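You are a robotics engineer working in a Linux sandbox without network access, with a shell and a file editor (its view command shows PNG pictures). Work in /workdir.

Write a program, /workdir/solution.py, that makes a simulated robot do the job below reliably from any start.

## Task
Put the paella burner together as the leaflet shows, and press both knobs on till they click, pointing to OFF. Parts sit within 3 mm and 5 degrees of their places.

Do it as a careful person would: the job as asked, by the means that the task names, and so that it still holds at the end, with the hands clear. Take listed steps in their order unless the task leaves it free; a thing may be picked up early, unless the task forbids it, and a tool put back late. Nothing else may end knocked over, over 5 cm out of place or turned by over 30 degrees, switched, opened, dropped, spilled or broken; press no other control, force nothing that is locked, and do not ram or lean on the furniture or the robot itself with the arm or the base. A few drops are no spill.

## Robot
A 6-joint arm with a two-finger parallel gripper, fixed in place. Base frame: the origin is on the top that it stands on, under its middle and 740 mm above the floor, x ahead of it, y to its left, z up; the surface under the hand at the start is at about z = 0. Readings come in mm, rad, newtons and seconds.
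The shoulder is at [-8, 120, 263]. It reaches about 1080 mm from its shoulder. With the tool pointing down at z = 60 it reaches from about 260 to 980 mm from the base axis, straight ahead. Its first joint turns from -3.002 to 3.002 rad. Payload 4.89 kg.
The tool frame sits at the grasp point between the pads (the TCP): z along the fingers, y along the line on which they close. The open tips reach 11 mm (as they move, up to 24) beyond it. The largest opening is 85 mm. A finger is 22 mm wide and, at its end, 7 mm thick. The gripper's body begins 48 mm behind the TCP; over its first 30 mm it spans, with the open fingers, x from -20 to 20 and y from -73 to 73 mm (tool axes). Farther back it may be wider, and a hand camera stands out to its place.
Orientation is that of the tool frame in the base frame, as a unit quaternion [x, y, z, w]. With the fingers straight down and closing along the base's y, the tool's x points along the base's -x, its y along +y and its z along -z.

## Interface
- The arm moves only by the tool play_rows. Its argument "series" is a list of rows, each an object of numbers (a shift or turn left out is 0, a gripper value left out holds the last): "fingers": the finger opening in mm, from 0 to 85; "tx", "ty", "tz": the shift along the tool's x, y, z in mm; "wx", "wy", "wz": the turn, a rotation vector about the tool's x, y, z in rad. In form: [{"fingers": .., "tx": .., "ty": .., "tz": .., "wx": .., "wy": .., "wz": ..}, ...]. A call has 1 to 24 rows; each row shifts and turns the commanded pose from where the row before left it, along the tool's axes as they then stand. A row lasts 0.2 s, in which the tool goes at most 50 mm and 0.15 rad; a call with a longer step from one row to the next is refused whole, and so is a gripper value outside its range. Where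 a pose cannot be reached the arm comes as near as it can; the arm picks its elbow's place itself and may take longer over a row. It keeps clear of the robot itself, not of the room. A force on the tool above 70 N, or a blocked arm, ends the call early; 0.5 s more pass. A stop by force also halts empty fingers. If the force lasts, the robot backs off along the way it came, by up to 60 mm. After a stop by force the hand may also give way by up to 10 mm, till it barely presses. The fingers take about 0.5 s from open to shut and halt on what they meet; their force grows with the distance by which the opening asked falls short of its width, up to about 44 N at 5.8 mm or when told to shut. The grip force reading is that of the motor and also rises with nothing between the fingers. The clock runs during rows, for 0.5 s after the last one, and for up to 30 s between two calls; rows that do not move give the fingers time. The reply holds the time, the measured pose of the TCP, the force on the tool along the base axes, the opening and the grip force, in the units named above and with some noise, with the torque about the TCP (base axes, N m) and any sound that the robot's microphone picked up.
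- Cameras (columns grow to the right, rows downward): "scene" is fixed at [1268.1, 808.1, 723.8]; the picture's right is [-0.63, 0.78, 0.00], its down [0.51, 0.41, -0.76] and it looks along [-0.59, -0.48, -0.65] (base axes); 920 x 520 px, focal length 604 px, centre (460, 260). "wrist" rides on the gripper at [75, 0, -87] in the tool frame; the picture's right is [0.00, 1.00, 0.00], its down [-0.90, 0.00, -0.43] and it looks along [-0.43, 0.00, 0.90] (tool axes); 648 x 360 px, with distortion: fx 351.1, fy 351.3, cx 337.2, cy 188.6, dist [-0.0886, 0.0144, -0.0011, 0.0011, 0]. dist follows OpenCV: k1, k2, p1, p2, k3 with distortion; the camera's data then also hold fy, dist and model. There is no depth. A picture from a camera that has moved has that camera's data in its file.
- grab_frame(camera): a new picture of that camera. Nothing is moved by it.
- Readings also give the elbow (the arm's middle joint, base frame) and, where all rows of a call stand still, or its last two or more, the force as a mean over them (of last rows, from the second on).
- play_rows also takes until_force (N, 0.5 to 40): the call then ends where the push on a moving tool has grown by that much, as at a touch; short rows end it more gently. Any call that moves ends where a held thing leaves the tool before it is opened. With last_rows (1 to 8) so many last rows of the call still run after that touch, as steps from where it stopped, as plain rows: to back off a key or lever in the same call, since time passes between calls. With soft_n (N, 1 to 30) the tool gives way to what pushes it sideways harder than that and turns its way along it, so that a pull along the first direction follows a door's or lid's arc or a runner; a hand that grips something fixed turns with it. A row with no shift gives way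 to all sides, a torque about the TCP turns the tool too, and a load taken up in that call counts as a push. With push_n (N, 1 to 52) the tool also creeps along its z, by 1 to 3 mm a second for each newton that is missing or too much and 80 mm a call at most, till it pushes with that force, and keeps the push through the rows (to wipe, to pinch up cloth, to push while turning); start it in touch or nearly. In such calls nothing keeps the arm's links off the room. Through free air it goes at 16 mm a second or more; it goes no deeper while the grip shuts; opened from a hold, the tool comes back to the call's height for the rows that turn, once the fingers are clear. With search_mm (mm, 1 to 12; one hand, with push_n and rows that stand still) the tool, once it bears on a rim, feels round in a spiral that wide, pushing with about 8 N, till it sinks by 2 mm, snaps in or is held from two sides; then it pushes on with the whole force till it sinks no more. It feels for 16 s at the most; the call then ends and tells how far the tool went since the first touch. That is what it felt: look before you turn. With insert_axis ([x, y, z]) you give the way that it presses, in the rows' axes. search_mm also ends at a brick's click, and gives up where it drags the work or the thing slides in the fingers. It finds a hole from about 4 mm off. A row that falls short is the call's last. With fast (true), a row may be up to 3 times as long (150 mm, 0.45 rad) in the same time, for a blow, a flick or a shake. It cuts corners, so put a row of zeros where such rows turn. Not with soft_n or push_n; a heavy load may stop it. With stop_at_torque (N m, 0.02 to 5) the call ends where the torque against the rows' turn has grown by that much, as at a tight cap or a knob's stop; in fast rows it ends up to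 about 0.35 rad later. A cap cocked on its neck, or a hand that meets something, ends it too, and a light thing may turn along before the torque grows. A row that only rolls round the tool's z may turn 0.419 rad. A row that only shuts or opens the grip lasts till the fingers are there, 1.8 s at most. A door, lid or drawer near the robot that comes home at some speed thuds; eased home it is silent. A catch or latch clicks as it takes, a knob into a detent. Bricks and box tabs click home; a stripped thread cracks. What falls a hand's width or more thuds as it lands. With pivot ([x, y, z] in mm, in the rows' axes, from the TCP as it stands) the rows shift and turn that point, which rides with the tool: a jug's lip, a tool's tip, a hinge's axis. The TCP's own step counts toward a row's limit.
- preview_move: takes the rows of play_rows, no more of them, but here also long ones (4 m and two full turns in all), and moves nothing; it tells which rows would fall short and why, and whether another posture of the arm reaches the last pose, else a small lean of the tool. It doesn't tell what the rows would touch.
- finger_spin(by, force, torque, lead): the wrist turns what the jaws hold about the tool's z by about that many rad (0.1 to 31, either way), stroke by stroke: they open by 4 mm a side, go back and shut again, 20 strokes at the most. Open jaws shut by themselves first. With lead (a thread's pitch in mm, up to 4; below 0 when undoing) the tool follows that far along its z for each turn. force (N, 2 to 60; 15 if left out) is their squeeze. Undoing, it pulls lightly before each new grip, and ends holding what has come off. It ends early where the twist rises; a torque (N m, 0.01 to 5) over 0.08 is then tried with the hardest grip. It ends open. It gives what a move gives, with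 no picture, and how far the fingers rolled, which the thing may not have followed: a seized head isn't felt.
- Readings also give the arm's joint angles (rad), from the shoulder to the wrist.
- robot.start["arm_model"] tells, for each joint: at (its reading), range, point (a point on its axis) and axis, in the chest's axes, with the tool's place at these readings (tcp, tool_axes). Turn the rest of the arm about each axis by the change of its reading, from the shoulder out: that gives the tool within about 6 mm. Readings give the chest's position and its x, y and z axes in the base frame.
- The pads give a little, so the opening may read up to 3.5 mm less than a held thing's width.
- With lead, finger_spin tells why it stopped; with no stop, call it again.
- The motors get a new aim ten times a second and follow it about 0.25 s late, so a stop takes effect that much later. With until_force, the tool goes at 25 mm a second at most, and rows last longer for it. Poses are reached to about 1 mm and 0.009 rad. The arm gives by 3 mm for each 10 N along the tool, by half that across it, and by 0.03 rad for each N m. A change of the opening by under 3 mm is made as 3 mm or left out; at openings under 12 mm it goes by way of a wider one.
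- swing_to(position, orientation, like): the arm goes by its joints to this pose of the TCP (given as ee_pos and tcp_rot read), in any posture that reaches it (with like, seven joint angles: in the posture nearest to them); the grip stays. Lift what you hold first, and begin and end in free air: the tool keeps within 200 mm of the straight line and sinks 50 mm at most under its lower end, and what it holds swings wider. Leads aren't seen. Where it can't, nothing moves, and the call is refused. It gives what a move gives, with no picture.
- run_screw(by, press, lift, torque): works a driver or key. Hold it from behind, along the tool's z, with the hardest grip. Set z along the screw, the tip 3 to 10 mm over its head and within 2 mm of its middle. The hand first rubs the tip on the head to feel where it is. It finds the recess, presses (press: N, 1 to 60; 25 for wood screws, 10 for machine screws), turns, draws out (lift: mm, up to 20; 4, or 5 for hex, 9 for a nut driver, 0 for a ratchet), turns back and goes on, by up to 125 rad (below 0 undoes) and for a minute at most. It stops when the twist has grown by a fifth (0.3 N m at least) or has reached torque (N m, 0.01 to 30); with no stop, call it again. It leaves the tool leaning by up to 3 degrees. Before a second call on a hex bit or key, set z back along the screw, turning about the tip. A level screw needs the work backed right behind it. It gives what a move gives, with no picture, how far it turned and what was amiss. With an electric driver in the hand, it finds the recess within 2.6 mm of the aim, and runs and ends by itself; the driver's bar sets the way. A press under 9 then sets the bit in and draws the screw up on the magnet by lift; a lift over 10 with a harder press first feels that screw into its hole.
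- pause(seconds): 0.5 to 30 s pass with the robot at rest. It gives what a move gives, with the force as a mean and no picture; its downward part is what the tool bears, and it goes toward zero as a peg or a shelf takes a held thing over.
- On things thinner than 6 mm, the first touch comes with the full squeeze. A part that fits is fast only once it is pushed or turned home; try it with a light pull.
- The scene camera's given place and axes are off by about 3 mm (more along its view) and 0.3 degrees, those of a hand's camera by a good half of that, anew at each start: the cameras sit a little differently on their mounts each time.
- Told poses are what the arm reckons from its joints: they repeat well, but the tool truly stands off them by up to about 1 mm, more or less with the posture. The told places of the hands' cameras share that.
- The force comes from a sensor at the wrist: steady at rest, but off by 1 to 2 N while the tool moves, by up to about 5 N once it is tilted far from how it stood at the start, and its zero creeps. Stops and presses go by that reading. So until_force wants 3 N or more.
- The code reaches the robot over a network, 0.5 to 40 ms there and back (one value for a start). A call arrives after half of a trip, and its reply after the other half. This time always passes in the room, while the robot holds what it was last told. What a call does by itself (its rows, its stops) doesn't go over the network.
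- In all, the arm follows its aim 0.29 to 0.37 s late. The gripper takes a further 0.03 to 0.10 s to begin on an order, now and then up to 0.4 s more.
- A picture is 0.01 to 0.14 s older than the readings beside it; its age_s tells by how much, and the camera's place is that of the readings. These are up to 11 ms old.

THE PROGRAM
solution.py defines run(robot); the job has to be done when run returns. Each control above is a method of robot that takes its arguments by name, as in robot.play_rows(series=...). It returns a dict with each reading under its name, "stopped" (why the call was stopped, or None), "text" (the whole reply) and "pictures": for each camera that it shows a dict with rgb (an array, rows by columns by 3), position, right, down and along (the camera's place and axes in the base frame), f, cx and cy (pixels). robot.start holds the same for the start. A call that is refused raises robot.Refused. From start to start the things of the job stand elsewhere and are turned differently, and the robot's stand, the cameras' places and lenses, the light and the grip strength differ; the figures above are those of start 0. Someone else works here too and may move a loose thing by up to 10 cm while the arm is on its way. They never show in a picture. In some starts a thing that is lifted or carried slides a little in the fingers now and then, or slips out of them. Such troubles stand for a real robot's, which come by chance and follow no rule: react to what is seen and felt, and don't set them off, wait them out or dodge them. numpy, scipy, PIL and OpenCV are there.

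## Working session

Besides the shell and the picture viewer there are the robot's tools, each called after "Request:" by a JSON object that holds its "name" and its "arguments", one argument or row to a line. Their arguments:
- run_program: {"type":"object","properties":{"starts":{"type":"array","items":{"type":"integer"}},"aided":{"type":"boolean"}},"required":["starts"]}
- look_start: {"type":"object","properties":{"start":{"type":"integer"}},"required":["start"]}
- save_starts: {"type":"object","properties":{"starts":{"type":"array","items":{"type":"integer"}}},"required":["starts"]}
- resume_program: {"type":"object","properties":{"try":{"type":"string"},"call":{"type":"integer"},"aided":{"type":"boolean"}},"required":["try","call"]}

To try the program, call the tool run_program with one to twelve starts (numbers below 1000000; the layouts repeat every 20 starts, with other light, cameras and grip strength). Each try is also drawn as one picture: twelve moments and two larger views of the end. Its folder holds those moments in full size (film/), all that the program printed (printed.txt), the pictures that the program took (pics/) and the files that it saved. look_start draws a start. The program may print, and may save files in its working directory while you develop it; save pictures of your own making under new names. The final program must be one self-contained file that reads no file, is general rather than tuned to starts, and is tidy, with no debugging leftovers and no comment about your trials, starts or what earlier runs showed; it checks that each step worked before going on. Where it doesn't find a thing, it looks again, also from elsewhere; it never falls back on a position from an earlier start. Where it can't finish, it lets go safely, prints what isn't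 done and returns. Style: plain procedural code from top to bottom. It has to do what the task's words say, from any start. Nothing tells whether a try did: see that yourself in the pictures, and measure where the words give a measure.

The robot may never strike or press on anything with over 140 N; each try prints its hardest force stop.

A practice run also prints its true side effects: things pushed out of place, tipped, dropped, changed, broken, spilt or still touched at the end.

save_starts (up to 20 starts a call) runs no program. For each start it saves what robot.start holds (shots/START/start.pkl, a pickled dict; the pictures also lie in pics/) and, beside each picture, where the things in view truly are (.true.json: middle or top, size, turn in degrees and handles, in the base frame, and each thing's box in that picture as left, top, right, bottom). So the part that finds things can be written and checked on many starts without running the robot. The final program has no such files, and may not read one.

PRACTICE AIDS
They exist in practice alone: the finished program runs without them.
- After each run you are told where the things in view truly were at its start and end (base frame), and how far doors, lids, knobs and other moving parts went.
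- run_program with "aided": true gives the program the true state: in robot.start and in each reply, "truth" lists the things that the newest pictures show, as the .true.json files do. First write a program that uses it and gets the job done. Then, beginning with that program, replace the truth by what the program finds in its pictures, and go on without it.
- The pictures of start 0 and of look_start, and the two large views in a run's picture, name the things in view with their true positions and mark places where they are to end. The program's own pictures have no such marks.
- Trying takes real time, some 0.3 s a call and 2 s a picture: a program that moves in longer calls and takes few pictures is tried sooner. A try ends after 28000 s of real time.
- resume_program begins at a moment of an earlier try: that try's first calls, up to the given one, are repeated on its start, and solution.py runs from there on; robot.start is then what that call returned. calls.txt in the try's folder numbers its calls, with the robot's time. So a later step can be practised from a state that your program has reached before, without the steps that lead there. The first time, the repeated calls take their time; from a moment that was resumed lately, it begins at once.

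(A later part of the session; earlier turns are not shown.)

```bash
cd /workdir; cat src/p4_finding.py
```

```text
# ---------------------------------------------------------------- what things look like

def frame_template():
    spokes = [turn(Z * k * 120 * DEG).T for k in range(3)]
    return (marks("dark", 0.45, np.vstack([grid(range(15, 140, 15), [0], [48]) @ s for s in spokes]))
            + marks("dark", 0.15, np.vstack([grid([150], [0], (24, 72)) @ s for s in spokes]))
            + marks("dark", -0.15, np.vstack([grid(range(40, 140, 20), (-28, 28), [48]) @ s for s in spokes[1:]]))
            + marks("white", 0.25, grid((184, 212, 240), (-47, -15, 15, 47), [66])))


def leaflet_template():
    face = np.vstack([grid(range(-200, 201, 40), [3], [6]), [(x, 0.537 * z, z) for x in (-202, 202) for z in (30, 60, 120, 180, 240)]])
    return (marks("white", 0.5, face) + marks("wood", 0.3, grid(range(-200, 201, 40), [-10], [0]))
            + marks("wood", 0.2, grid((-222, 222), (-6, 2), [0])))


def holder_template():
    return (marks("dark", 0.3, grid((-33, -27), (-48, -42, -3, 3, 42, 48), [30]))
            + marks("dark", -0.15, grid((-43, -30, -17), (-60, -22, 22, 60), [30]))
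            + marks("wood", 0.15, grid((0, 25), (-60, -22, 22, 60), [30]))
            + marks("dim", 0.25, border(48, 66, 12, 12)) + marks("dim", -0.15, border(66, 84, 0, 12)))


def ring_template(name, T):
    radius = RADIUS[name]
    beside = np.vstack([circle(radius - 17, 12), circle(radius + 17, 12)])
    return marks("red", 0.6, apply(T, circle(radius, 24) + 30 * Z)) + marks("red", -0.4, apply(T, beside + 30 * Z))


def dark_template(kind, T, core, white=()):
    """A black part in pose T: dark at its core, and not dark a little way outside its plan."""
    core, body = apply(T, core), apply(T, SKIN[kind])
    outside = (core[:, None] + np.vstack([circle(r, 8) for r in (10, 15, 20)])).reshape(-1, 3)
    away = cKDTree(body[:, :2]).query(outside[:, :2])[0]
    outside = outside[(away > 5) & (away < 11)]
    outside = outside[np.unique(np.round(outside[:, :2] / 11), axis=0, return_index=True)[1]]
    spot = 0.2 if len(white) else 0
    return (marks("dark", 0.55 - spot / 2, core) + marks("dark", spot / 2 - 0.45, outside)
            + (marks("white", spot, apply(T, white)) if spot else []))


def support_template(T):
    core = np.vstack([grid([0], [0], (-18, -9)), grid((-3, 3), (-3, 3), (4, 16, 29)), grid(range(14, 50, 10), [0], (22, 30)),
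                      grid(range(53, 84, 7), [0], [30])])
    return dark_template("support", T, core)


def knob_template(T):
    core = np.vstack([circle(11, 8)[1:] + 5 * Z, grid((-9, -3), [0], [20])])
    return dark_template("knob", T, core, [(4, -1, 24), (4, 1, 24), (8, 0, 24)] if T[2, 2] > 0.9 else ())


# The ways in which a thing may rest, each with its template.
ON_SIDE = [pose((0, 0, 8), turn(Y * 2.9 * DEG) @ turn(X * side * 90 * DEG)) for side in (1, -1)]
RESTS = {"support": ON_SIDE + [pose((0, 0, 22.8), turn(Y * 32 * DEG)), pose((0, 0, 30)), pose((0, 0, -18)), pose((0, 0, 34), turn(X * np.pi))],
         "knob": [np.eye(4)], "small ring": [np.eye(4)], "large ring": [np.eye(4)]}
TEMPLATES = {"support": [support_template(T) for T in RESTS["support"]], "knob": [knob_template(T) for T in RESTS["knob"]],
             "frame": [frame_template()], "leaflet": [leaflet_template()], "holder": [holder_template()],
             "small ring": [ring_template("small ring", np.eye(4))], "large ring": [ring_template("large ring", np.eye(4))],
             "table": [marks("wood", 0.6, np.vstack([border(635, 335, 0, 50), border(400, 150, 0, 100)]))
                       + marks("wood", -0.4, border(670, 370, 0, 50))],
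             "rice box": [marks("white", 0.3, grid((-35, 0, 35), (-15, 15), (72, 150))) + marks("wood", 0.15, grid((-40, 0, 40), [-50], [0]))
                          + marks("red", 0.25, grid(range(-40, 41, 20), [-32], [12])) + marks("wood", 0.1, grid((-75, 75), [-30], [0]))
                          + marks("wood", -0.2, grid((-35, 0, 35), (-15, 15), [12]))]}


# ---------------------------------------------------------------- finding things

def middle_of(thing):
    return apply(thing["T"], SKIN[thing["kind"]].mean(0))


def things_of(job, kind):
    return [thing for thing in job["things"] if thing["kind"] == kind]


def seen_values(views, maps, points, solids):
    """The sum of the maps' values at some points over all views that show them, and the number of those views."""
    total, count = np.zeros(len(points)), np.zeros(len(points))
    for view, image in zip(views, maps):
        seen = in_sight(view, points, solids)
        total, count = total + seen * sample(image, project(view, points)[None])[0], count + seen
    return total, count


def flame_hole_turn(name, T, views, others):
    """The small turn that lays a ring's flame holes on those in the views, and how clearly they show."""
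    holes, angles = FLAME_HOLES[name], every(0.25)
    scene, darkness, total, count = placed(SOLIDS[name], T) + others, [], 0, 0
    for view in views:
        red = cv2.GaussianBlur(view["rgb"][..., 0].astype(np.float32), (0, 0), 0.6)
        darkness.append(1 - red / np.maximum(cv2.morphologyEx(red, cv2.MORPH_CLOSE, np.ones((11, 11))), 1))
    for side in (-1, 1):
        row = circle(RADIUS[name] + side * 3.8, len(angles)) + 38.15 * Z
        values, seen = seen_values(views, darkness, apply(T, row), scene)
        values -= seen * values.sum() / max(seen.sum(), 1)
        total, count = total - side * (values * np.exp(1j * holes * angles)).sum(), count + seen.sum()
    return np.angle(total) / holes, abs(total) / max(count, 200)


def spigot_turn(name, T, views, others):
    """Of the turns that keep the flame holes in place, the one that shows brass at the spigot, and its lead over the next."""
    turns = every(360 / FLAME_HOLES[name])[:FLAME_HOLES[name]]
    spigot = np.vstack([circle(8, 12) + (*SPIGOT[name], z) for z in (3, 7, 11, 15)])
    tube, brass, scores = placed(SOLIDS[name][:-3], T) + others, [], []
    for view in views:
        level = np.log(cv2.GaussianBlur(view["rgb"].astype(np.float32), (0, 0), 0.7) + 8)
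        yellow = level[..., 1] - level[..., 2]
        brass.append(ramp(yellow - np.median(yellow[colour_maps(view)["wood"] > 0]), 0.3, 0.8).astype(np.float32))
    values, seen = seen_values(views, brass, np.vstack([apply(T @ flat_pose(0, 0, 0, a), spigot) for a in turns]), tube)
    scores = values.reshape(len(turns), -1).sum(1) / (seen.reshape(len(turns), -1).sum(1) + 8)
    return turns[scores.argmax()], np.diff(np.sort(scores)[-2:])[0]


def colour_share(kind, T, views, others):
    """How much of a part's visible surface has the part's colour."""
    maps = [colour_maps(view)["red" if kind in RADIUS else "dark"] for view in views]
    points = apply(T, SKIN[kind][::max(len(SKIN[kind]) // 400, 1)])
    values, seen = seen_values(views, maps, points, placed(SOLIDS[kind], T) + others)
    return 0.5 + 0.5 * values.sum() / (seen.sum() + 5)


def candidates(kind, views, area, others, count, guesses=()):
    """Fitted (quality, pose) of the parts of a kind in an area, the best first, none inside another."""
    cell = np.clip(min(view["T"][2, 3] for view in views) / 170, 1.5, 3)
    yaws = every({"support": 5, "knob": 15}.get(kind, 360))
    found = search(views, TEMPLATES[kind], area, cell, yaws, others, count + 1, 25)
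    guesses = list(guesses) + [T @ RESTS[kind][n] for score, n, T in found[:6 * count] if score > 0.45]
    best = []
    for quality, T in sorted((refine(kind, T, views, others, reaches=(8, 6, 4, 3, 2, 1.5)) for T in guesses), key=lambda f: -f[0]):
        body = cKDTree(apply(T, SKIN[kind])[:, :2])
        if all((body.query(apply(B, SKIN[kind][::9])[:, :2])[0] < 2).mean() < 0.3 for _, B in best):
            best.append((quality, T))
    return best


def table_area(job, margin=0):
    return apply(job["table"], border(650 + margin, 350 + margin, 0, 10))


def move_frame(job, T):
    """The parts that sit on the frame go along with it."""
    change = T @ inv(job["frame"]["T"])
    for thing in job["things"]:
        if thing is job["frame"] or "seat" in thing:
            thing["T"] = change @ thing["T"]


def find_frame(job, views, area):
    others = solids_of(job, [t for t in job["things"] if t["kind"] not in BULKY])
    T = search(views, TEMPLATES["frame"], area, 4, every(2), others)[0][2]
    T, share, _ = fit("frame", T, views, others, ON_TABLE, reaches=(8, 6, 4, 3, 2, 1.5))
    if share > 0.4:
        move_frame(job, T)
    return share > 0.4


def find_furniture(job):
    """The table, the wall, the leaflet and the frame, roughly, from the fixed camera."""
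    views, stand = [look_from_afar(job)], SOLIDS["stand"]
    table = search(views, TEMPLATES["table"], around(np.zeros(2), 800), 12, every(2, 180))[0][2]
    leaflet = search(views, TEMPLATES["leaflet"], apply(table, border(400, 230, 0, 10)), 6, every(2), stand)[0][2]
    job["table"] = table if leaflet[:3, 1] @ table[:3, 1] > 0 else table @ flat_pose(0, 0, 0, np.pi)
    job["frame"] = {"kind": "frame", "T": search(views, TEMPLATES["frame"], table_area(job), 5, every(3), stand)[0][2]}
    job["things"] = [{"kind": "stand", "T": np.eye(4)}, {"kind": "leaflet", "T": leaflet},
                     {"kind": "wall", "T": job["table"]}, job["frame"]]


def sweep(job):
    """Pictures from high above: along the table and, with the camera turned, back again."""
    toward = np.sign(apply(inv(job["table"]), job["tool"][:3, 3])[0]) or 1
    stops = [(x, -90, 0) for x in range(480, -481, -240)] + [(x, -170, 90) for x in (-330, 0, 330)]
    views = []
    for x, y, across in stops:
        bearing = heading(job["table"][:3, 0]) + across * DEG
        views += look_at(job, apply(job["table"], (toward * x, y, 0)), 520, 8 * DEG, bearings=(bearing, bearing + np.pi))
    return views


def calibrate(job, earlier):
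    """Find how the hand's camera truly sits, from views all round the frame, and correct the earlier views."""
    frame, views = job["frame"], []
    for k, (x, distance, slant) in enumerate(((170, 200, 15), (20, 260, 40), (170, 200, 40), (20, 260, 15), (100, 300, 5), (100, 230, 30))):
        views += look_at(job, apply(frame["T"], (x, 0, 50)), distance, slant * DEG, bearings=[heading(frame["T"][:3, 3]) + (k - 2.5) * 60 * DEG])
    T, share, mount = fit("frame", frame["T"], views, solids_of(job, [frame]), np.array([8, 8, 4, 0.003, 0.003, 0.1]),
                          reaches=(12, 8, 6, 4, 3, 2, 1.5, 1.5), calibrate=True)
    debug("calibrate", len(views), share, T, mount[:3, 3])
    if share < 0.6 or len(views) < 4:
        return False
    move_frame(job, T)
    job["mount"] = job["mount"] @ mount
    for view in earlier:
        view["T"] = view["T"] @ mount
    return True


def find_loose_things(job, views):
    """List anew all that lies about on the table."""
    job["things"] = [t for t in job["things"] if t["kind"] in ("stand", "leaflet", "wall", "frame") or "seat" in t]
    leaflet = things_of(job, "leaflet")[0]
    leaflet["T"] = search(views, TEMPLATES["leaflet"], around(leaflet["T"][:3, 3], 110), 3, every(1), SOLIDS["stand"])[0][2]
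    score, _, T = search(views + [look_from_afar(job)], TEMPLATES["rice box"], table_area(job, -40), 6, every(10), solids_of(job))[0]
    debug("rice", score, T)
    if score > 0.6:
        job["things"].append({"kind": "rice box", "T": T})
    score, _, T = search(views, TEMPLATES["holder"], table_area(job), 3, every(4), solids_of(job))[0]
    debug("holder", score, T)
    if score > 0.3:
        job["things"].append({"kind": "holder", "T": fit("holder", T, views, solids_of(job), ON_TABLE)[0]})
    for kind in ("large ring", "small ring", "knob", "support"):
        missing = len(SEATS[kind]) - len(things_of(job, kind))
        found = candidates(kind, views, table_area(job, 25), solids_of(job), missing) if missing else []
        for quality, T in found[:missing + 1]:
            debug("  found", kind, quality, T)
        job["things"] += [{"kind": kind, "T": T} for quality, T in found[:missing] if quality > 0.25]


def refine(kind, T, views, others, sigma=LOOSE, axes=None, reaches=(6, 4, 3, 2, 1.5)):
    """A part's fitted pose and the quality of the fit. A ring's turn comes from its flame holes."""
    fitted, share, _ = fit(kind, T, views, others, sigma, axes, reaches)
    if kind in RADIUS:
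        fitted = fitted @ flat_pose(0, 0, 0, -rotvec(inv(T) @ fitted)[2])
        fine, clearness = flame_hole_turn(kind, fitted, views, others)
        fitted = fitted @ flat_pose(0, 0, 0, fine if clearness > 0.008 else 0)
    return share * colour_share(kind, fitted, views, others), fitted


def locate(job, part, views, reach):
    """Update a part's pose from close views. Returns whether it is clearly there."""
    others = solids_of(job, [part])
    found = [refine(part["kind"], part["T"], views, others)]
    if found[0][0] < 0.8:
        found = candidates(part["kind"], views, around(middle_of(part), reach), others, 1, [found[0][1]])
    debug("  locate", part["kind"], len(views), *found[0], [round(q, 2) for q, _ in found[1:]])
    if found[0][0] > 0.45:
        part["T"] = found[0][1]
    return found[0][0] > 0.45


def inspect(job, part):
    """Look at a part closely from two or more sides. Returns whether its pose is now well known."""
    kind = part["kind"]
    distance = {"large ring": 330, "small ring": 230}.get(kind, 200)
    views = look_at(job, middle_of(part), distance + 40, 12 * DEG)
    if not views or not locate(job, part, views, 160):
        return False
    for _ in range(4):
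        views += look_at(job, middle_of(part), distance, 38 * DEG, views)
        if len(views) < 2 or not locate(job, part, views, 90):
            return False
        if kind not in RADIUS:
            return True
        others = solids_of(job, [part])
        clearness = flame_hole_turn(kind, part["T"], views, others)[1]
        coarse, lead = spigot_turn(kind, part["T"], views, others)
        part["T"] = part["T"] @ flat_pose(0, 0, 0, coarse)
        debug("  ring turn", clearness, lead, part["T"])
        if clearness > 0.008 and lead > 0.15:
            return True
    return False
```

```bash
cd /workdir; cat src/p5_planning.py src/p6_steps.py dev/dbg.py dev/load.py dev/ev1.py dev/pp.py
```

```text
# ---------------------------------------------------------------- grips

def grips_at(tip, closing, pointing, width, cost, inserts=True):
    """The two grips whose fingertips end at a point of a part; T is the tool's pose in the part's axes."""
    return [{"T": pose(tip - fingertip(width) * pointing, np.c_[np.cross(y, pointing), y, pointing]),
             "width": width, "cost": cost, "inserts": inserts} for y in (closing, -closing)]


def ring_grips(name):
    grips = []
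    for out in circle(1, 24):
        for along, across in [(0, 0)] + [p for a in (20, -20, 40, -40) for p in ((a, 0), (0, a))]:
            lean = turn(out * along * DEG) @ turn(np.cross(Z, out) * across * DEG)
            cost = (abs(along) + 1.5 * abs(across)) / 20 + 0.3 * norm(out[:2] - np.divide(SPIGOT[name], RADIUS[name]))
            grips += grips_at(RADIUS[name] * out + 30 * Z - 12 * lean @ Z, lean @ out, -lean @ Z, 18, cost)
    return grips


def knob_grips():
    grips = []
    for lean in np.array([0, 15, -15, 30, -30, 45, -45]) * DEG:
        for closing, width, cost in ((Y, 12.4, 0), (X, 30.2, 1.5)):
            grips += grips_at(Z * (7.5 + 11 * abs(np.sin(lean))), closing, -turn(closing * lean) @ Z, width, cost + 3 * abs(lean))
    return grips


def support_grips():
    grips = []
    for lean in np.arange(-60, 61, 15) * DEG:
        pointing = -turn(Y * lean) @ Z
        for height, cost in ((21, 0), (33, 2)):
            grips += grips_at(np.array([2, 0, height]) + 12 * pointing, Y, pointing, 16, cost + abs(lean))
    for up in (Y, -Y):
        for lean in np.arange(-40, 61, 10) * DEG:
            # Along the arm, on the head: the fingers pass just under the arm and end just over the table.
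            pointing, across = -np.cos(lean) * up - np.sin(lean) * Z, np.cos(lean) * Z - np.sin(lean) * up
            offset = 18.2 * np.cos(lean) - 4 * abs(np.sin(lean)) - 12.5
            depth = (6 - offset * np.sin(lean) - 11 * abs(np.sin(lean))) / np.cos(lean)
            grips += grips_at(offset * across + depth * pointing, X, pointing, 16, 2 + 2 * abs(lean - 40 * DEG), lean > 25 * DEG)
        for lean in np.array([0, 20, -20, 40, -40]) * DEG:
            pointing, rise = -np.cos(lean) * up + np.sin(lean) * X, 11 * abs(np.sin(lean))
            grips += grips_at(np.array([30, 0, 26.1]) + (rise - 4.5) * up, Z, pointing, 15.8, 2 + 2 * abs(lean), False)
            grips += grips_at(np.array([8 * np.sin(lean), 0, 5]) + (rise - 6) * up, Z, pointing, 58, 4 + 2 * abs(lean), False)
    return grips


def passes_part(kind, grip):
    """Whether the open hand stays off the part itself."""
    local = apply(inv(grip["T"]), SKIN[kind])
    return all((local @ s["planes"][:, :3].T + s["planes"][:, 3]).max(1).min() > 0.8 for s in hand_solids(grip["width"] + 8))


GRIPS = {"small ring": ring_grips("small ring"), "large ring": ring_grips("large ring"), "support": support_grips(), "knob": knob_grips()}
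GRIPS = {kind: sorted((g for g in grips if passes_part(kind, g)), key=lambda g: g["cost"]) for kind, grips in GRIPS.items()}
STAND_OFF = 55.0


# ---------------------------------------------------------------- planning a move

def access(room, T, grip):
    """(cost, opening) of going in to a grip or out of it along the fingers, with the part at T; None if there is no room."""
    tool = T @ grip["T"]
    if tool[2, 2] > -0.4 or clearance(room, tool, grip["width"]) < 1.2:
        return None
    options = []
    for spare, cost in ((16, 0), (8, 0.7)):
        opening = grip["width"] + spare
        near, *further = (clearance(room, tool @ pose(-Z * back), opening) for back in (0, 14, 32, STAND_OFF))
        if min(near, *further) >= 1.2 and further[-1] > 5:
            options.append((cost + 3 / near + 8 / further[-1] + 2 * (1 + tool[2, 2]), opening))
    return min(options, default=None)


def setting(room, kind, target, grip, depth):
    """(cost, opening, how far short of the target the part is let go) of putting a part down; None if there is no room."""
    if depth and not grip["inserts"]:
        return None
    for short in (0, 7, 9, 11, 13) if kind == "support" and depth else (0,):
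        way_out = access(room, raised(target, short), grip)
        if way_out and all(clearance(room, raised(target, up) @ grip["T"], grip["width"]) > 3 for up in (depth + 10, depth + 40)):
            return way_out[0] + short / 5, way_out[1], short
    return None


def best_move(job, part, start, target, depth, room):
    """The cheapest way to take a part from start to target in one grip, or None."""
    best = None
    for grip in GRIPS[part["kind"]]:
        cost = grip["cost"] + 2 * sum(grip is g for g in job["failed grips"])
        if best and cost + 0.7 >= best["cost"]:
            continue
        taking = access(room, start, grip)
        putting = taking and setting(room, part["kind"], target, grip, depth)
        if putting and (best is None or cost + taking[0] + putting[0] < best["cost"]):
            best = {"cost": cost + taking[0] + putting[0], "grip": grip, "open to take": taking[1], "target": target,
                    "depth": depth, "open to leave": putting[1], "short": putting[2]}
    return best


def seat_pose(job, kind, seat):
    return job["frame"]["T"] @ SEATS[kind][seat]


def free_seats(job, kind):
    return [seat for seat in range(len(SEATS[kind])) if all(t.get("seat") != seat for t in things_of(job, kind))]
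# ---------------------------------------------------------------- handling a part

def settle(job, goal):
    """Trim the hand's pose in free air."""
    for _ in range(4):
        rest(job)
        distance, angle = gap(job["tool"], goal)
        debug("    settle", distance, angle)
        if distance < 0.3 and angle < 0.003:
            break
        glide(job, goal)


def holding(job, grip):
    return grip["width"] - 5.5 < job["opening"] < grip["width"] + 2.5


def leave(job, opening):
    """Open the fingers and draw the hand back along them."""
    set_fingers(job, opening)
    job["held"] = None
    glide(job, job["tool"] @ pose(-Z * 12), 6)
    glide(job, job["tool"] @ pose(-Z * (STAND_OFF - 12)))


def open_wide(job):
    """Open the fingers fully, so that the camera sees more, once there is room for it."""
    room = obstacles(job)
    for up in (0, 30, 60, 100):
        if clearance(room, raised(job["tool"], up), 85) > 8 and travel(job, raised(job["tool"], up)):
            return set_fingers(job, 85)


def take(job, part, move):
    """Grip a part. Returns whether it is held."""
    grip, kind = move["grip"], part["kind"]
    set_fingers(job, move["open to take"])
    if not travel(job, part["T"] @ grip["T"] @ pose(-Z * STAND_OFF)):
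        debug("  no way to the grip")
        return False
    for back in (8, 0):
        quality, T = refine(kind, part["T"], [look(job)], solids_of(job, [part]), np.repeat([0.4, 0.004], 3), reaches=(4, 3, 2, 1.5))
        debug("  before grip", quality, T, gap(T, part["T"]))
        if quality < 0.35 and back:
            return False
        stopped = glide(job, part["T"] @ grip["T"] @ pose(-Z * back), 5 if back else 2, until_force=8)
        if stopped:
            debug("  stopped", stopped)
            leave(job, move["open to take"])
            return False
        if back:
            settle(job, part["T"] @ grip["T"] @ pose(-Z * back))
    before = rest(job)
    part["in hand"] = inv(job["tool"]) @ part["T"]
    debug("  grip error", inv(grip["T"]) @ inv(part["in hand"]))
    part["in hand"] = pose(-Y * apply(part["in hand"], grip["T"][:3, 3])[1]) @ part["in hand"]
    set_fingers(job, 0)
    debug("  gripped", job["opening"], job["reply"]["finger_force"], rest(job) - before)
    if not holding(job, grip):
        leave(job, move["open to take"])
        return False
    job["held"] = part
    return True


def see_in_hand(job, part, grip):
    """Measure how the held part sits in the fingers, and where the frame is. Returns whether the part was seen."""
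    kind, views, others = part["kind"], [look(job)], solids_of(job, [part])
    pads = job["tool"] @ pose(Z * (fingertip(grip["width"]) - 10))
    sigma = np.array([2, 0.4, 2, 0.06 if kind in RADIUS else 0.006, 0.06, 0.006])
    expected = job["tool"] @ part["in hand"]
    quality, T = refine(kind, expected, views, others, sigma, pads, (12, 8, 6, 4, 3, 2, 1.5))
    debug("  in hand", quality, inv(pads) @ T @ inv(expected) @ pads, job["opening"], job["reply"]["mean force"], job["reply"]["torque"])
    if quality > 0.35:
        part["T"], part["in hand"] = T, inv(job["tool"]) @ T
    frame = job["frame"]
    T, share, _ = fit("frame", frame["T"], views, solids_of(job, [frame]), np.array([0.5, 0.5, 0.2, 0.0005, 0.0005, 0.002]))
    debug("  frame", share, inv(frame["T"]) @ T)
    return quality > 0.35


def put(job, part, move):
    grip, target, depth = move["grip"], move["target"], move["depth"]
    if not travel(job, raised(target, depth + 35) @ inv(part["in hand"])):
        debug("  no way to the target")
        return False
    see_in_hand(job, part, grip)
    glide(job, raised(target, depth + 6) @ inv(part["in hand"]), 8)
    see_in_hand(job, part, grip)
    settle(job, raised(target, depth + 4) @ inv(part["in hand"]))
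    before = rest(job)
    for height in np.r_[np.arange(depth - 2, move["short"], -4), move["short"] or -1.5]:
        stopped = glide(job, raised(target, height) @ inv(part["in hand"]), 1.5, until_force=12)
        debug("  down", height, stopped, rest(job) - before, inv(target) @ job["tool"] @ part["in hand"], job["reply"]["text"][-150:] if stopped else "")
        if stopped:
            break
    if part["kind"] == "knob":
        for _ in range(4):
            stopped = glide(job, raised(job["tool"], -3), 1, until_force=30)
            debug("  press", job["reply"]["text"], list(job["reply"]))
            debug("  ", rest(job) - before, inv(target) @ job["tool"] @ part["in hand"])
    part["T"] = job["tool"] @ part["in hand"]
    leave(job, move["open to leave"])
    return True


def run(robot):
    job = {"robot": robot, "held": None, "mount": np.eye(4), "hub": None, "failed grips": []}
    note(job, robot.start)
    find_furniture(job)
    views = sweep(job)
    find_frame(job, views, around(job["frame"]["T"][:3, 3], 120))
    find_loose_things(job, views)
    calibrate(job, views)
    find_loose_things(job, views)
    for kind in ("small ring", "large ring", "support", "knob"):
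        for part in things_of(job, kind):
            debug("==", kind, job["reply"]["time"])
            if not inspect(job, part):
                continue
            room = obstacles(job, [part])
            moves = [(best_move(job, part, part["T"], seat_pose(job, kind, seat), DEPTH[kind], room), seat) for seat in free_seats(job, kind)]
            debug("  moves", [m and round(m["cost"], 1) for m, _ in moves])
            move, seat = min((m for m in moves if m[0]), key=lambda m: m[0]["cost"], default=(None, None))
            if move and take(job, part, move) and put(job, part, move):
                part["seat"] = seat
                open_wide(job)
                inspect(job, part)
                debug("  result", inv(move["target"]) @ part["T"])
            open_wide(job)


def debug(*a):
    def show(x):
        if getattr(x, "shape", 0) == (4, 4):
            return "(%.1f %.1f %.1f|%.1f %.1f %.1f)" % (*x[:3, 3], *Rotation.from_matrix(x[:3, :3]).as_euler("ZYX", degrees=True)[::-1])
        if isinstance(x, (float, np.floating)):
            return "%.3g" % x if abs(x) < 100 else "%.0f" % x
            return "[" + " ".join(map(show, x)) + "]"
        return str(x)
    line = " ".join(map(show, a))
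    with open("log.txt", "a") as f:
        f.write(line + "\n")


import pickle, time
_shots = [0]
_make_view = make_view


def make_view(picture, hidden_by=()):
    view = _make_view(picture, hidden_by)
    view["shot"] = _shots[0]
    _shots[0] += 1
    return view


def _strip(x):
    if isinstance(x, dict):
        return {k: _strip(v) for k, v in x.items() if k not in ("rgb", "maps", "robot", "pictures")}
    if isinstance(x, (list, tuple)):
        return [_strip(v) for v in x]
    return x


def dump(name, job, **things):
    keep = {k: v for k, v in job.items() if k not in ("robot", "reply")}
    with open("dump.pkl", "ab") as f:
        pickle.dump((name, keep, things if "part" not in things else dict(_strip(things), part=things["part"])) if "part" in things else (name, keep, _strip(things)), f)
import glob, pickle, json, time
def debug(*a): print(*[desc(x) if getattr(x,"shape",0)==(4,4) else (round(float(x),3) if isinstance(x,float) else x) for x in a])
for f in sorted(glob.glob('/workdir/src/p[0-9]*.py')): exec(compile(open(f).read(),f,'exec'))
from sheet import sheet
np.set_printoptions(precision=2,suppress=True,linewidth=170)
def truth(i): return json.load(open(f'/workdir/shots/{i%20}/pics/000_scene.true.json'))['things']
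def desc(T): return f"({T[0,3]:.1f},{T[1,3]:.1f},{T[2,3]:.1f}) ypr {Rotation.from_matrix(T[:3,:3]).as_euler('ZYX',degrees=True).round(1)}"
def overlay(view,things,k=1,gam=.8):
    im=cv2.resize((255*(view['rgb'][:,:,::-1]/255.)**gam).astype(np.uint8),None,fx=k,fy=k,interpolation=cv2.INTER_CUBIC)
    for kind,T in things:
        for s in placed(SOLIDS[kind],T):
            if apply(inv(view['T']),s['corners'])[:,2].min()<20 or (s['paint']=='red' and False): continue
            px=(project(view,s['corners'])+.5)*k-.5
            if s['paint']=='red':
                for u in px[[0,8]]: cv2.circle(im,tuple(u.round().astype(int)),1,(0,255,0),-1)
            else: cv2.polylines(im,[cv2.convexHull((px*8).round().astype(np.int32))],True,(0,255,0),1,cv2.LINE_AA,3)
    return im

def undump(run):
    run=glob.glob(f'/workdir/runs/{run}')[0]
    pics=sorted(glob.glob(run+'/pics/*.png'),key=lambda f:int(f.split('/')[-1].split('_')[0])); pics=[p for p in pics if not p.split('/')[-1].startswith('000_')]
    def fill(x):
        if isinstance(x,dict):
            if 'shot' in x and 'rgb' not in x: x['rgb']=cv2.imread(pics[x['shot']])[:,:,::-1].copy(); x['maps']={}
            elif 'kind' not in x: [fill(v) for v in x.values()]
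        elif isinstance(x,list): [fill(v) for v in x]
    out=[]
    with open(run+'/dump.pkl','rb') as f:
        while True:
            try: out.append(pickle.load(f))
            except EOFError: break
    for o in out: fill(o[2])
    return out
exec(open('load.py').read())
import sys
def debug(*a):
    if a[0] in ("rice","holder"): print(a[0],round(a[1],2),end=" ")
HOLD={0:(215,365),1:(215,315),2:(237,314),4:(215,315),5:(215,315),7:(414,-115),8:(230,364),9:(220,316),10:(218,282),11:(215,365),14:(215,315),15:(415,-115)}
for s in map(int,sys.argv[1:]):
    _,job,d=undump(f'009_start{s}')[0]; V=d['views']; B=job['table']
    job['things'][2]['T']=B
    look_from_afar=lambda job:V[-1]
    t=time.time(); find_loose_things(job,V[:-1])
    out=[]
    for th in job['things']:
        if th['kind']=='holder': out.append(f"holder {norm(th['T'][:2,3]-HOLD[s]):.0f} {heading(th['T'][:3,0])/DEG:.0f}")
        if th['kind']=='rice box': out.append(f"rice {desc(inv(B)@th['T'])[:28]}")
    for tr in truth(s):
        k='support' if tr['name']=='pan support' else 'knob' if 'knob' in tr['name'] else None
        if k:
            c=(38.5,0,5) if k=='support' else (0,0,12)
            out.append(k[0]+'%.0f'%min([norm(apply(th['T'],c)-tr['centre']) for th in things_of(job,k)]+[999]))
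    print(s,out,'%.0fs'%(time.time()-t))
import sys,glob,cv2
sys.path.insert(0,'/workdir/dev')
from sheet import sheet
run=glob.glob(f'/workdir/runs/{sys.argv[1]}*')[0]
ims=[]
for n in sys.argv[4:]:
    f=glob.glob(f'{run}/pics/{int(n):03d}_*.png')[0]; im=cv2.imread(f); im=(255*(im/255.)**.8).astype('uint8'); cv2.putText(im,n,(5,20),0,.7,(0,255,0),2); ims.append(im)
sheet(ims,int(sys.argv[2]),'/tmp/a.png',float(sys.argv[3]))
```

View /workdir/start0/pics/000_scene.png

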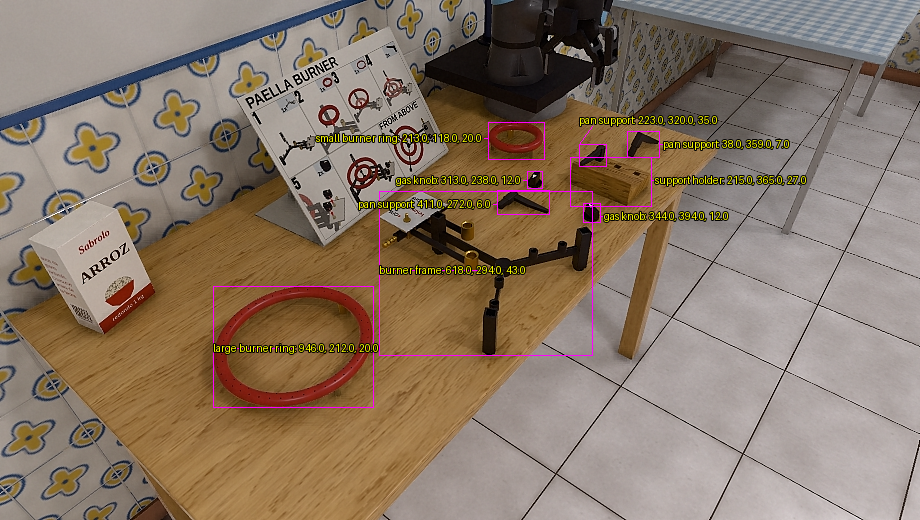

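```bash
cd /workdir; ls runs; cat runs/007*/log.txt | cut -c1-260; cat shots/5/pics/000_scene.true.json | python -c "import json,sys; [print(t) for t in json.load(sys.stdin)['things']]"
```

```text
002_start3
003_start0
004_start4
005_start18
006_start3
006_start6
007_start5
008_start5
009_start0
009_start1
009_start10
009_start11
009_start14
009_start15
009_start2
009_start4
009_start5
009_start7
009_start8
009_start9
010_start0
010_start3
010_start7
011_start7
012_start7
013_start0
013_start3
rice 0.58 (-56.0 288.0 0.0|0.0 0.0 45.0)
holder 0.63 (215.0 356.0 0.0|0.0 0.0 -4.0)
  found large ring 0.648 (932.3 61.5 0.4|0.7 0.3 -0.9)
  found small ring 0.931 (244.3 112.2 -0.1|0.6 0.5 3.0)
  found knob 0.88 (109.8 321.5 -2.6|1.2 -0.1 132.6)
  found knob 0.73 (304.1 390.2 -1.6|-3.1 -0.6 164.9)
  found knob 0.0758 (1208.1 -104.8 0.1|2.8 2.0 -120.4)
  found support 0.437 (122.3 391.7 22.1|10.7 36.0 2.5)
  found support 0.311 (155.2 405.8 -18.1|-4.3 -2.2 -171.4)
  found support 0.284 (242.5 236.6 22.8|-8.5 42.1 173.4)
calibrate 6 0.903 (484.6 254.8 -0.7|0.0 0.2 -15.3) [0.807 -0.908 -1.41]
rice 0.581 (-56.0 288.0 0.0|0.0 0.0 45.0)
holder 0.624 (215.0 356.0 0.0|0.0 0.0 -4.0)
  found large ring 0.905 (933.2 62.0 -1.0|-0.1 0.3 -0.9)
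  found small ring 0.928 (243.5 113.0 1.3|0.6 0.6 3.2)
  found knob 0.884 (108.2 322.1 -2.4|1.1 -0.1 132.6)
  found knob 0.839 (302.6 391.2 -0.1|-0.9 -0.0 177.1)
  found knob 0 (1216.7 -101.4 0.0|0.0 0.0 -120.0)
  found support 0.403 (127.4 398.5 7.2|88.8 6.9 95.6)
  found support 0.329 (118.0 392.5 21.7|12.2 29.9 2.3)
  found support 0.316 (240.9 237.5 24.1|-8.0 43.4 174.0)
== small ring 48.5
  locate small ring 1 0.893 (244.4 112.1 0.2|-1.1 0.3 3.4) []
  locate small ring 2 0.851 (244.5 112.5 -0.2|0.0 -0.1 3.2) []
  ring turn 0.0379 0.117 (244.5 112.5 -0.2|0.0 0.1 -153.3)
  locate small ring 3 0.847 (244.4 112.7 -0.5|-0.1 -0.2 -153.3) []
  ring turn 0.0369 0.417 (244.4 112.7 -0.5|-0.1 -0.2 -153.3)
  moves [2.6]
  before grip 0.604 (244.8 112.7 -0.5|0.2 -0.1 -153.1) [0.403 0.00596]
    settle 0.363 0.00326
    settle 0.679 0.00544
    settle 0.631 0.00326
    settle 0.664 0.00326
  before grip 0.475 (245.3 112.6 -0.4|0.3 -0.2 -153.2) [0.897 0.0063]
  grip error (-0.2 0.3 -0.1|0.0 -0.1 -0.2)
  gripped 19.1 29.2 [-0.05 -0.17 0.71]
  in hand 0.0883 (2.2 1.2 -1.7|-3.0 -1.6 -1.5) 19.1 [0.41 -0.13 -1.96] [0.16 0.05 0]
  frame 0.496 (-0.1 0.3 -0.1|-0.0 -0.0 -0.0)
  in hand 0.556 (0.2 1.2 -0.9|-3.0 -5.4 -0.2) 19.1 [0.79 0.69 1.12] [-0.08 0.18 0.01]
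  frame 0.975 (0.1 0.3 -0.2|0.0 -0.0 -0.0)
    settle 3.08 0.105
    settle 0.452 0.00536
    settle 0.614 0.00125
    settle 0.99 0.00388
  down 19 None [0.12 3.36 5.69] (-0.1 0.2 20.8|-0.2 0.1 0.2) 
  down 15 None [-0.61 4.54 1.75] (-0.3 0.5 14.1|0.0 0.1 0.3) 
  down 11 None [-0.56 7.63 3.75] (-0.2 0.5 11.9|0.1 -0.1 0.1) 
  down 7 stopped in row 6: the force on the tool changed by as much as was asked; the commanded pose now lies on the row's line, as far along as the tool got [-0.74 6.13 0.97] (-0.3 0.5 12.1|0.3 0.1 0.0) , 2.628, 1.805, 0.979]
elbow: [227.8, 89.0, 643.0]
chest position: [-0.0, -0.1, 262.9]
chest axes: [[1.0, 0.0, 0.0], [0.0, 1.0, 0.0], [0.0, 0.0, 1.0]]
  locate small ring 1 0.86 (484.2 254.6 55.2|0.8 1.1 -15.4) []
  locate small ring 2 0.789 (484.5 254.2 55.0|-0.0 0.5 -15.5) []
  ring turn 0.0366 0.344 (484.5 254.2 55.0|-0.0 0.5 -15.5)
  result (-0.2 -0.6 9.7|-0.0 0.3 -0.2)
== large ring 150
  locate large ring 1 0.899 (933.9 62.0 -1.1|-0.2 0.4 -0.9) []
  locate large ring 2 0.846 (933.9 61.7 -1.4|0.1 0.1 -0.9) []
  ring turn 0.0258 0.412 (933.9 61.7 -1.4|0.1 -0.1 100.8)
  moves [1.3]
  before grip 0.828 (934.1 61.5 -1.5|0.1 0.1 100.5) [0.26 0.00699]
    settle 0.474 0.00398
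    settle 0.432 0.00552
    settle 1.64 0.0115
    settle 0.417 0.00398
  before grip 0.663 (933.9 61.6 -1.2|0.5 -0.0 100.5) [0.281 0.0101]
  grip error (0.2 0.2 -0.6|0.1 0.1 -0.2)
  gripped 16.1 29.7 [-0.52 0.16 1.01]
  no way to the target
== support 194
  locate support 1 0.834 (185.6 434.7 8.6|-92.3 5.5 -176.0) [0.22]
  locate support 2 0.881 (186.0 434.8 7.6|-90.0 2.7 -176.6) []
  moves [None None None]
== support 208
  locate support 1 0 (119.1 395.4 20.5|10.2 23.6 0.8) []
== support 211
  locate support 1 0.275 (184.1 242.4 32.2|-173.2 1.6 0.7) [0.1]
== knob 224
  locate knob 1 0.873 (110.3 323.3 -4.8|-0.2 0.2 129.3) []
  locate knob 2 0.795 (109.8 322.5 -1.0|-0.1 0.0 129.3) []
  moves [1.4 1.4]
  before grip 0.819 (109.6 322.5 -1.2|-0.1 0.0 129.4) [0.272 0.000516]
    settle 1.01 0.00184
    settle 1.03 0.00184
    settle 0.576 0.00184
    settle 0.766 0.00184
  before grip 0.716 (109.7 322.4 -1.4|-0.0 0.0 129.4) [0.348 0.00107]
  grip error (0.1 -0.2 0.3|0.1 -0.4 0.4)
  gripped 13.2 30.6 [0.23 0.64 1]
  in hand 0.788 (0.6 0.4 1.3|0.0 0.5 0.1) 12.8 [-0.23 1.05 0.44] [-0.12 -0.08 -0.01]
  frame 0.799 (-0.1 0.1 0.1|0.0 -0.0 -0.0)
  in hand 0.809 (-0.3 -0.2 0.2|0.1 0.1 0.0) 12.8 [-0.34 -0.02 0.64] [0.01 -0.03 0.02]
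  frame 0.896 (0.0 -0.2 0.1|0.0 -0.0 0.0)
    settle 2.05 0.0105
    settle 0.552 0.0068
    settle 0.739 0.00486
    settle 0.916 0.00722
  down 10 None [-1.96 0.86 0.85] (0.3 0.1 10.8|0.0 0.1 -0.1) 
  down 6 stopped in row 6: the force on the tool changed by as much as was asked; the commanded pose now lies on the row's line, as far along as the tool got [-0.34 -0.17 0.37] (0.3 -0.0 10.8|-0.1 -0.0 -0.2)  2.288, 1.566, -2.805]
elbow: [293.9, 21.1, 617.0]
chest position: [-0.0, -0.1, 262.9]
chest axes: [[1.0, 0.0, 0.0], [0.0, 1.0, 0.0], [0.0, 0.0, 1.0]]
  press time: 288.9
ee_pos: [670.3, 173.1, 109.9]
tcp_rot: [0.991, -0.137, -0.011, -0.001]
wrist_force: [-2.3, -0.2, 8.2]
torque: [0.01, 0.03, 0.0]
grip_width: 12.8
finger_force: 29.9
joint angles: [0.061, 0.585, 0.0, 1.723, 2.286, 1.566, -2.806]
elbow: [293.9, 21.1, 617.0]
joints allow a turn about the tool's z of: [5.76, -0.175]
chest position: [-0.0, -0.1, 262.9]
chest axes: [[1.0, 0.0, 0.0002], [0.0, 1.0, 0.0], [-0.0002, 0.0, 1.0]] [stopped text time ee_pos tcp_rot wrist_force torque grip_width finger_force joint angles elbow joints allow a turn about the tool's z of chest position chest axes pictures]
   [-2.41 -0.62 7.44] (0.2 0.1 10.7|-0.1 0.1 -0.1)
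  press time: 291.8
ee_pos: [670.3, 173.2, 109.9]
tcp_rot: [0.991, -0.137, -0.011, -0.001]
wrist_force: [-4.6, -0.5, 15.1]
torque: [0.02, 0.12, -0.01]
grip_width: 12.8
finger_force: 29.8
joint angles: [0.061, 0.586, 0.0, 1.723, 2.285, 1.566, -2.806]
elbow: [293.9, 21.1, 617.0]
joints allow a turn about the tool's z of: [5.76, -0.175]
chest position: [-0.1, -0.1, 262.9]
chest axes: [[1.0, 0.0, 0.0003], [0.0, 1.0, 0.0001], [-0.0003, -0.0001, 1.0]] [stopped text time ee_pos tcp_rot wrist_force torque grip_width finger_force joint angles elbow joints allow a turn about the tool's z of chest position chest axes pictures]
   [-4.66 -0.84 14.4] (0.2 0.1 10.6|-0.1 0.1 -0.1)
  press time: 294.6
ee_pos: [670.3, 173.2, 109.7]
tcp_rot: [0.991, -0.137, -0.011, -0.001]
wrist_force: [-6.8, -0.7, 21.8]
torque: [0.0, 0.16, -0.01]
grip_width: 12.8
finger_force: 30.2
joint angles: [0.061, 0.586, 0.0, 1.721, 2.285, 1.566, -2.806]
elbow: [293.9, 21.1, 617.0]
joints allow a turn about the tool's z of: [5.76, -0.175]
chest position: [-0.1, -0.1, 262.9]
chest axes: [[1.0, 0.0, 0.0005], [0.0, 1.0, 0.0001], [-0.0005, -0.0001, 1.0]] [stopped text time ee_pos tcp_rot wrist_force torque grip_width finger_force joint angles elbow joints allow a turn about the tool's z of chest position chest axes pictures]
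   [-6.57 -1.13 21.2] (0.2 0.1 10.4|-0.1 0.1 -0.1)
  press time: 297.5
ee_pos: [670.6, 173.2, 109.1]
tcp_rot: [0.991, -0.137, -0.011, -0.001]
wrist_force: [-7.9, -1.6, 26.7]
torque: [0.0, 0.23, 0.02]
grip_width: 12.8
finger_force: 29.8
joint angles: [0.061, 0.588, 0.0, 1.721, 2.286, 1.566, -2.806]
elbow: [294.9, 21.1, 616.9]
joints allow a turn about the tool's z of: [5.76, -0.175]
chest position: [-0.1, -0.1, 262.9]
chest axes: [[1.0, 0.0, 0.0006], [0.0, 1.0, 0.0002], [-0.0006, -0.0002, 1.0]] [stopped text time ee_pos tcp_rot wrist_force torque grip_width finger_force joint angles elbow joints allow a turn about the tool's z of chest position chest axes pictures]
   [-7.06 -1.34 25.2] (0.6 0.3 9.8|-0.1 0.1 -0.1)
  locate knob 1 0.935 (669.3 173.8 65.2|0.2 0.5 -14.5) []
  locate knob 2 0.819 (669.9 173.5 67.8|-0.5 0.4 -14.6) []
  result (0.0 0.5 1.0|-0.5 0.3 0.7)
== knob 315
  locate knob 1 0.839 (302.5 392.0 -5.1|-0.5 0.1 176.6) []
  locate knob 2 0.758 (303.6 391.2 -1.0|-0.4 -0.1 176.7) []
  moves [1.4]
  before grip 0.819 (303.4 391.3 -1.0|-0.4 -0.1 176.6) [0.275 0.00077]
    settle 0.677 0.00384
    settle 0.62 0.00601
    settle 1.04 0.00815
    settle 1.09 0.00415
  before grip 0.715 (303.5 391.4 -1.2|-0.4 -0.1 176.6) [0.333 0.00123]
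  grip error (0.5 0.3 -0.3|-0.1 0.1 -0.4)
  gripped 12.8 29.7 [0.01 -0.02 -0.01]
  in hand 0.814 (-1.7 -0.5 0.6|0.0 1.7 0.0) 12.8 [-0.29 0.82 0.47] [-0.13 -0.06 0.01]
  frame 0.845 (-0.4 -1.3 -0.0|-0.0 0.0 0.4)
  in hand 0.867 (-0.3 -0.1 0.5|0.0 0.2 -0.0) 12.8 [0.21 0.26 1.12] [-0.05 0.02 0]
  frame 0.832 (-0.1 -1.1 -0.3|0.0 0.0 0.4)
    settle 1.69 0.00836
    settle 0.706 0.00317
    settle 0.377 0.00317
    settle 1.17 0.00633
  down 10 None [0.19 -0.85 0.22] (-0.1 -0.2 9.9|0.4 0.3 0.3) 
  down 6 None [0.14 -0.77 0.56] (0.1 -0.1 6.2|-0.0 -0.1 -0.1) 
  down 2 None [0.19 -0.29 0.14] (0.3 -0.3 2.4|-0.0 -0.1 -0.1) 
  down -1.5 None [-0.36 -0.17 4.45] (0.4 0.0 0.2|0.1 0.0 -0.1) 
  press time: 382.6
ee_pos: [683.6, 232.1, 99.2]
tcp_rot: [0.131, 0.991, -0.001, 0.014]
wrist_force: [-3.4, -0.3, 12.0]
torque: [-0.07, 0.13, 0.01]
grip_width: 12.8
finger_force: 29.5
joint angles: [0.157, 0.648, 0.0, 1.663, 2.335, 1.581, 0.421]
elbow: [312.0, 47.1, 602.1]
joints allow a turn about the tool's z of: [2.618, -3.316]
chest position: [-0.1, -0.1, 262.9]
chest axes: [[1.0, 0.0, 0.0003], [0.0, 1.0, 0.0001], [-0.0003, -0.0001, 1.0]] [stopped text time ee_pos tcp_rot wrist_force torque grip_width finger_force joint angles elbow joints allow a turn about the tool's z of chest position chest axes pictures]
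   [-3.21 -0.9 11.7] (0.5 0.1 -0.1|-0.1 -0.0 -0.1)
  press time: 385.4
ee_pos: [683.7, 232.5, 98.6]
tcp_rot: [0.131, 0.991, -0.001, 0.015]
wrist_force: [-4.8, -0.6, 17.0]
torque: [-0.08, 0.18, 0.0]
grip_width: 12.8
finger_force: 29.4
joint angles: [0.157, 0.648, 0.0, 1.663, 2.337, 1.581, 0.421]
elbow: [312.0, 47.1, 602.1]
joints allow a turn about the tool's z of: [2.618, -3.316]
chest position: [-0.1, -0.1, 262.9]
chest axes: [[1.0, 0.0, 0.0004], [0.0, 1.0, 0.0001], [-0.0004, -0.0001, 1.0]] [stopped text time ee_pos tcp_rot wrist_force torque grip_width finger_force joint angles elbow joints allow a turn about the tool's z of chest position chest axes pictures]
   [-4.93 -1.21 16.3] (0.6 0.5 -0.7|-0.0 -0.1 -0.1)
  press time: 388.3
ee_pos: [683.5, 232.4, 98.1]
tcp_rot: [0.131, 0.991, -0.002, 0.012]
wrist_force: [-5.3, -0.3, 21.0]
torque: [-0.12, 0.29, -0.03]
grip_width: 12.8
finger_force: 30.0
joint angles: [0.157, 0.649, 0.0, 1.66, 2.332, 1.581, 0.421]
elbow: [313.0, 46.9, 601.0]
joints allow a turn about the tool's z of: [2.618, -3.316]
chest position: [-0.1, -0.1, 262.9]
chest axes: [[1.0, 0.0, 0.0005], [0.0, 1.0, 0.0002], [-0.0005, -0.0002, 1.0]]
heard: snap [stopped text time ee_pos tcp_rot wrist_force torque grip_width finger_force joint angles elbow joints allow a turn about the tool's z of chest position chest axes heard pictures]
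   [-5.46 -1.04 20.5] (0.2 0.3 -1.2|-0.2 0.2 -0.1)
  press time: 391.1
ee_pos: [684.2, 233.0, 97.8]
tcp_rot: [0.131, 0.991, -0.003, 0.011]
wrist_force: [-5.3, 0.6, 27.5]
torque: [-0.26, 0.47, -0.01]
grip_width: 12.8
finger_force: 30.1
joint angles: [0.159, 0.653, 0.0, 1.655, 2.327, 1.583, 0.422]
elbow: [314.0, 48.1, 601.0]
joints allow a turn about the tool's z of: [2.618, -3.316]
chest position: [-0.1, -0.1, 262.9]
chest axes: [[1.0, 0.0, 0.0006], [0.0, 1.0, 0.0002], [-0.0006, -0.0002, 1.0]] [stopped text time ee_pos tcp_rot wrist_force torque grip_width finger_force joint angles elbow joints allow a turn about the tool's z of chest position chest axes pictures]
   [-5.36 -0.04 26.7] (0.8 1.0 -1.6|-0.2 0.2 -0.1)
  locate knob 1 0.932 (686.3 231.1 62.9|-0.1 0.0 -15.1) []
  locate knob 2 0.849 (685.3 231.3 66.7|-0.7 -0.4 -15.8) []
  result (-0.5 0.4 -0.0|-0.7 -0.6 -0.5)
{'name': 'burner frame', 'centre': [561.0, 235.0, 43.0], 'size': [337.0, 287.0, 85.0], 'yaw': -15.0, 'tilt': 0, 'foot_top_z': [0.0, 85.0], 'box': [351, 146, 559, 317]}
{'name': 'small burner ring', 'centre': [244.0, 113.0, 20.0], 'size': [128.0, 128.0, 39.0], 'yaw': -153.0, 'tilt': 0, 'foot_top_z': [0.0, 39.0], 'box': [452, 99, 512, 145]}
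{'name': 'large burner ring', 'centre': [934.0, 63.0, 20.0], 'size': [238.0, 238.0, 39.0], 'yaw': 101.0, 'tilt': 0, 'foot_top_z': [0.0, 39.0], 'box': [165, 289, 307, 420]}
{'name': 'pan support', 'centre': [223.0, 360.0, 35.0], 'size': [93.0, 16.0, 58.0], 'yaw': -180.0, 'tilt': 0, 'foot_top_z': [6.0, 64.0], 'box': [576, 139, 602, 172]}
{'name': 'pan support', 'centre': [223.0, 315.0, 35.0], 'size': [93.0, 16.0, 58.0], 'yaw': -180.0, 'tilt': 0, 'foot_top_z': [6.0, 64.0], 'box': [557, 130, 583, 162]}
{'name': 'pan support', 'centre': [147.0, 428.0, 6.0], 'size': [93.0, 16.0, 58.0], 'yaw': 4.0, 'tilt': 90, 'foot_top_z': [-4.0, 17.0], 'box': [608, 144, 636, 184]}
{'name': 'gas knob', 'centre': [303.0, 392.0, 12.0], 'size': [32.0, 32.0, 24.0], 'yaw': 177.0, 'tilt': 0, 'foot_top_z': [0.0, 24.0], 'box': [571, 193, 587, 212]}
{'name': 'gas knob', 'centre': [109.0, 323.0, 12.0], 'size': [32.0, 32.0, 24.0], 'yaw': 130.0, 'tilt': 0, 'foot_top_z': [0.0, 24.0], 'box': [586, 124, 603, 139]}
{'name': 'support holder', 'centre': [215.0, 315.0, 27.0], 'size': [100.0, 136.0, 54.0], 'yaw': -180.0, 'tilt': 0, 'foot_top_z': [0.0, 54.0], 'box': [528, 125, 609, 192]}
```

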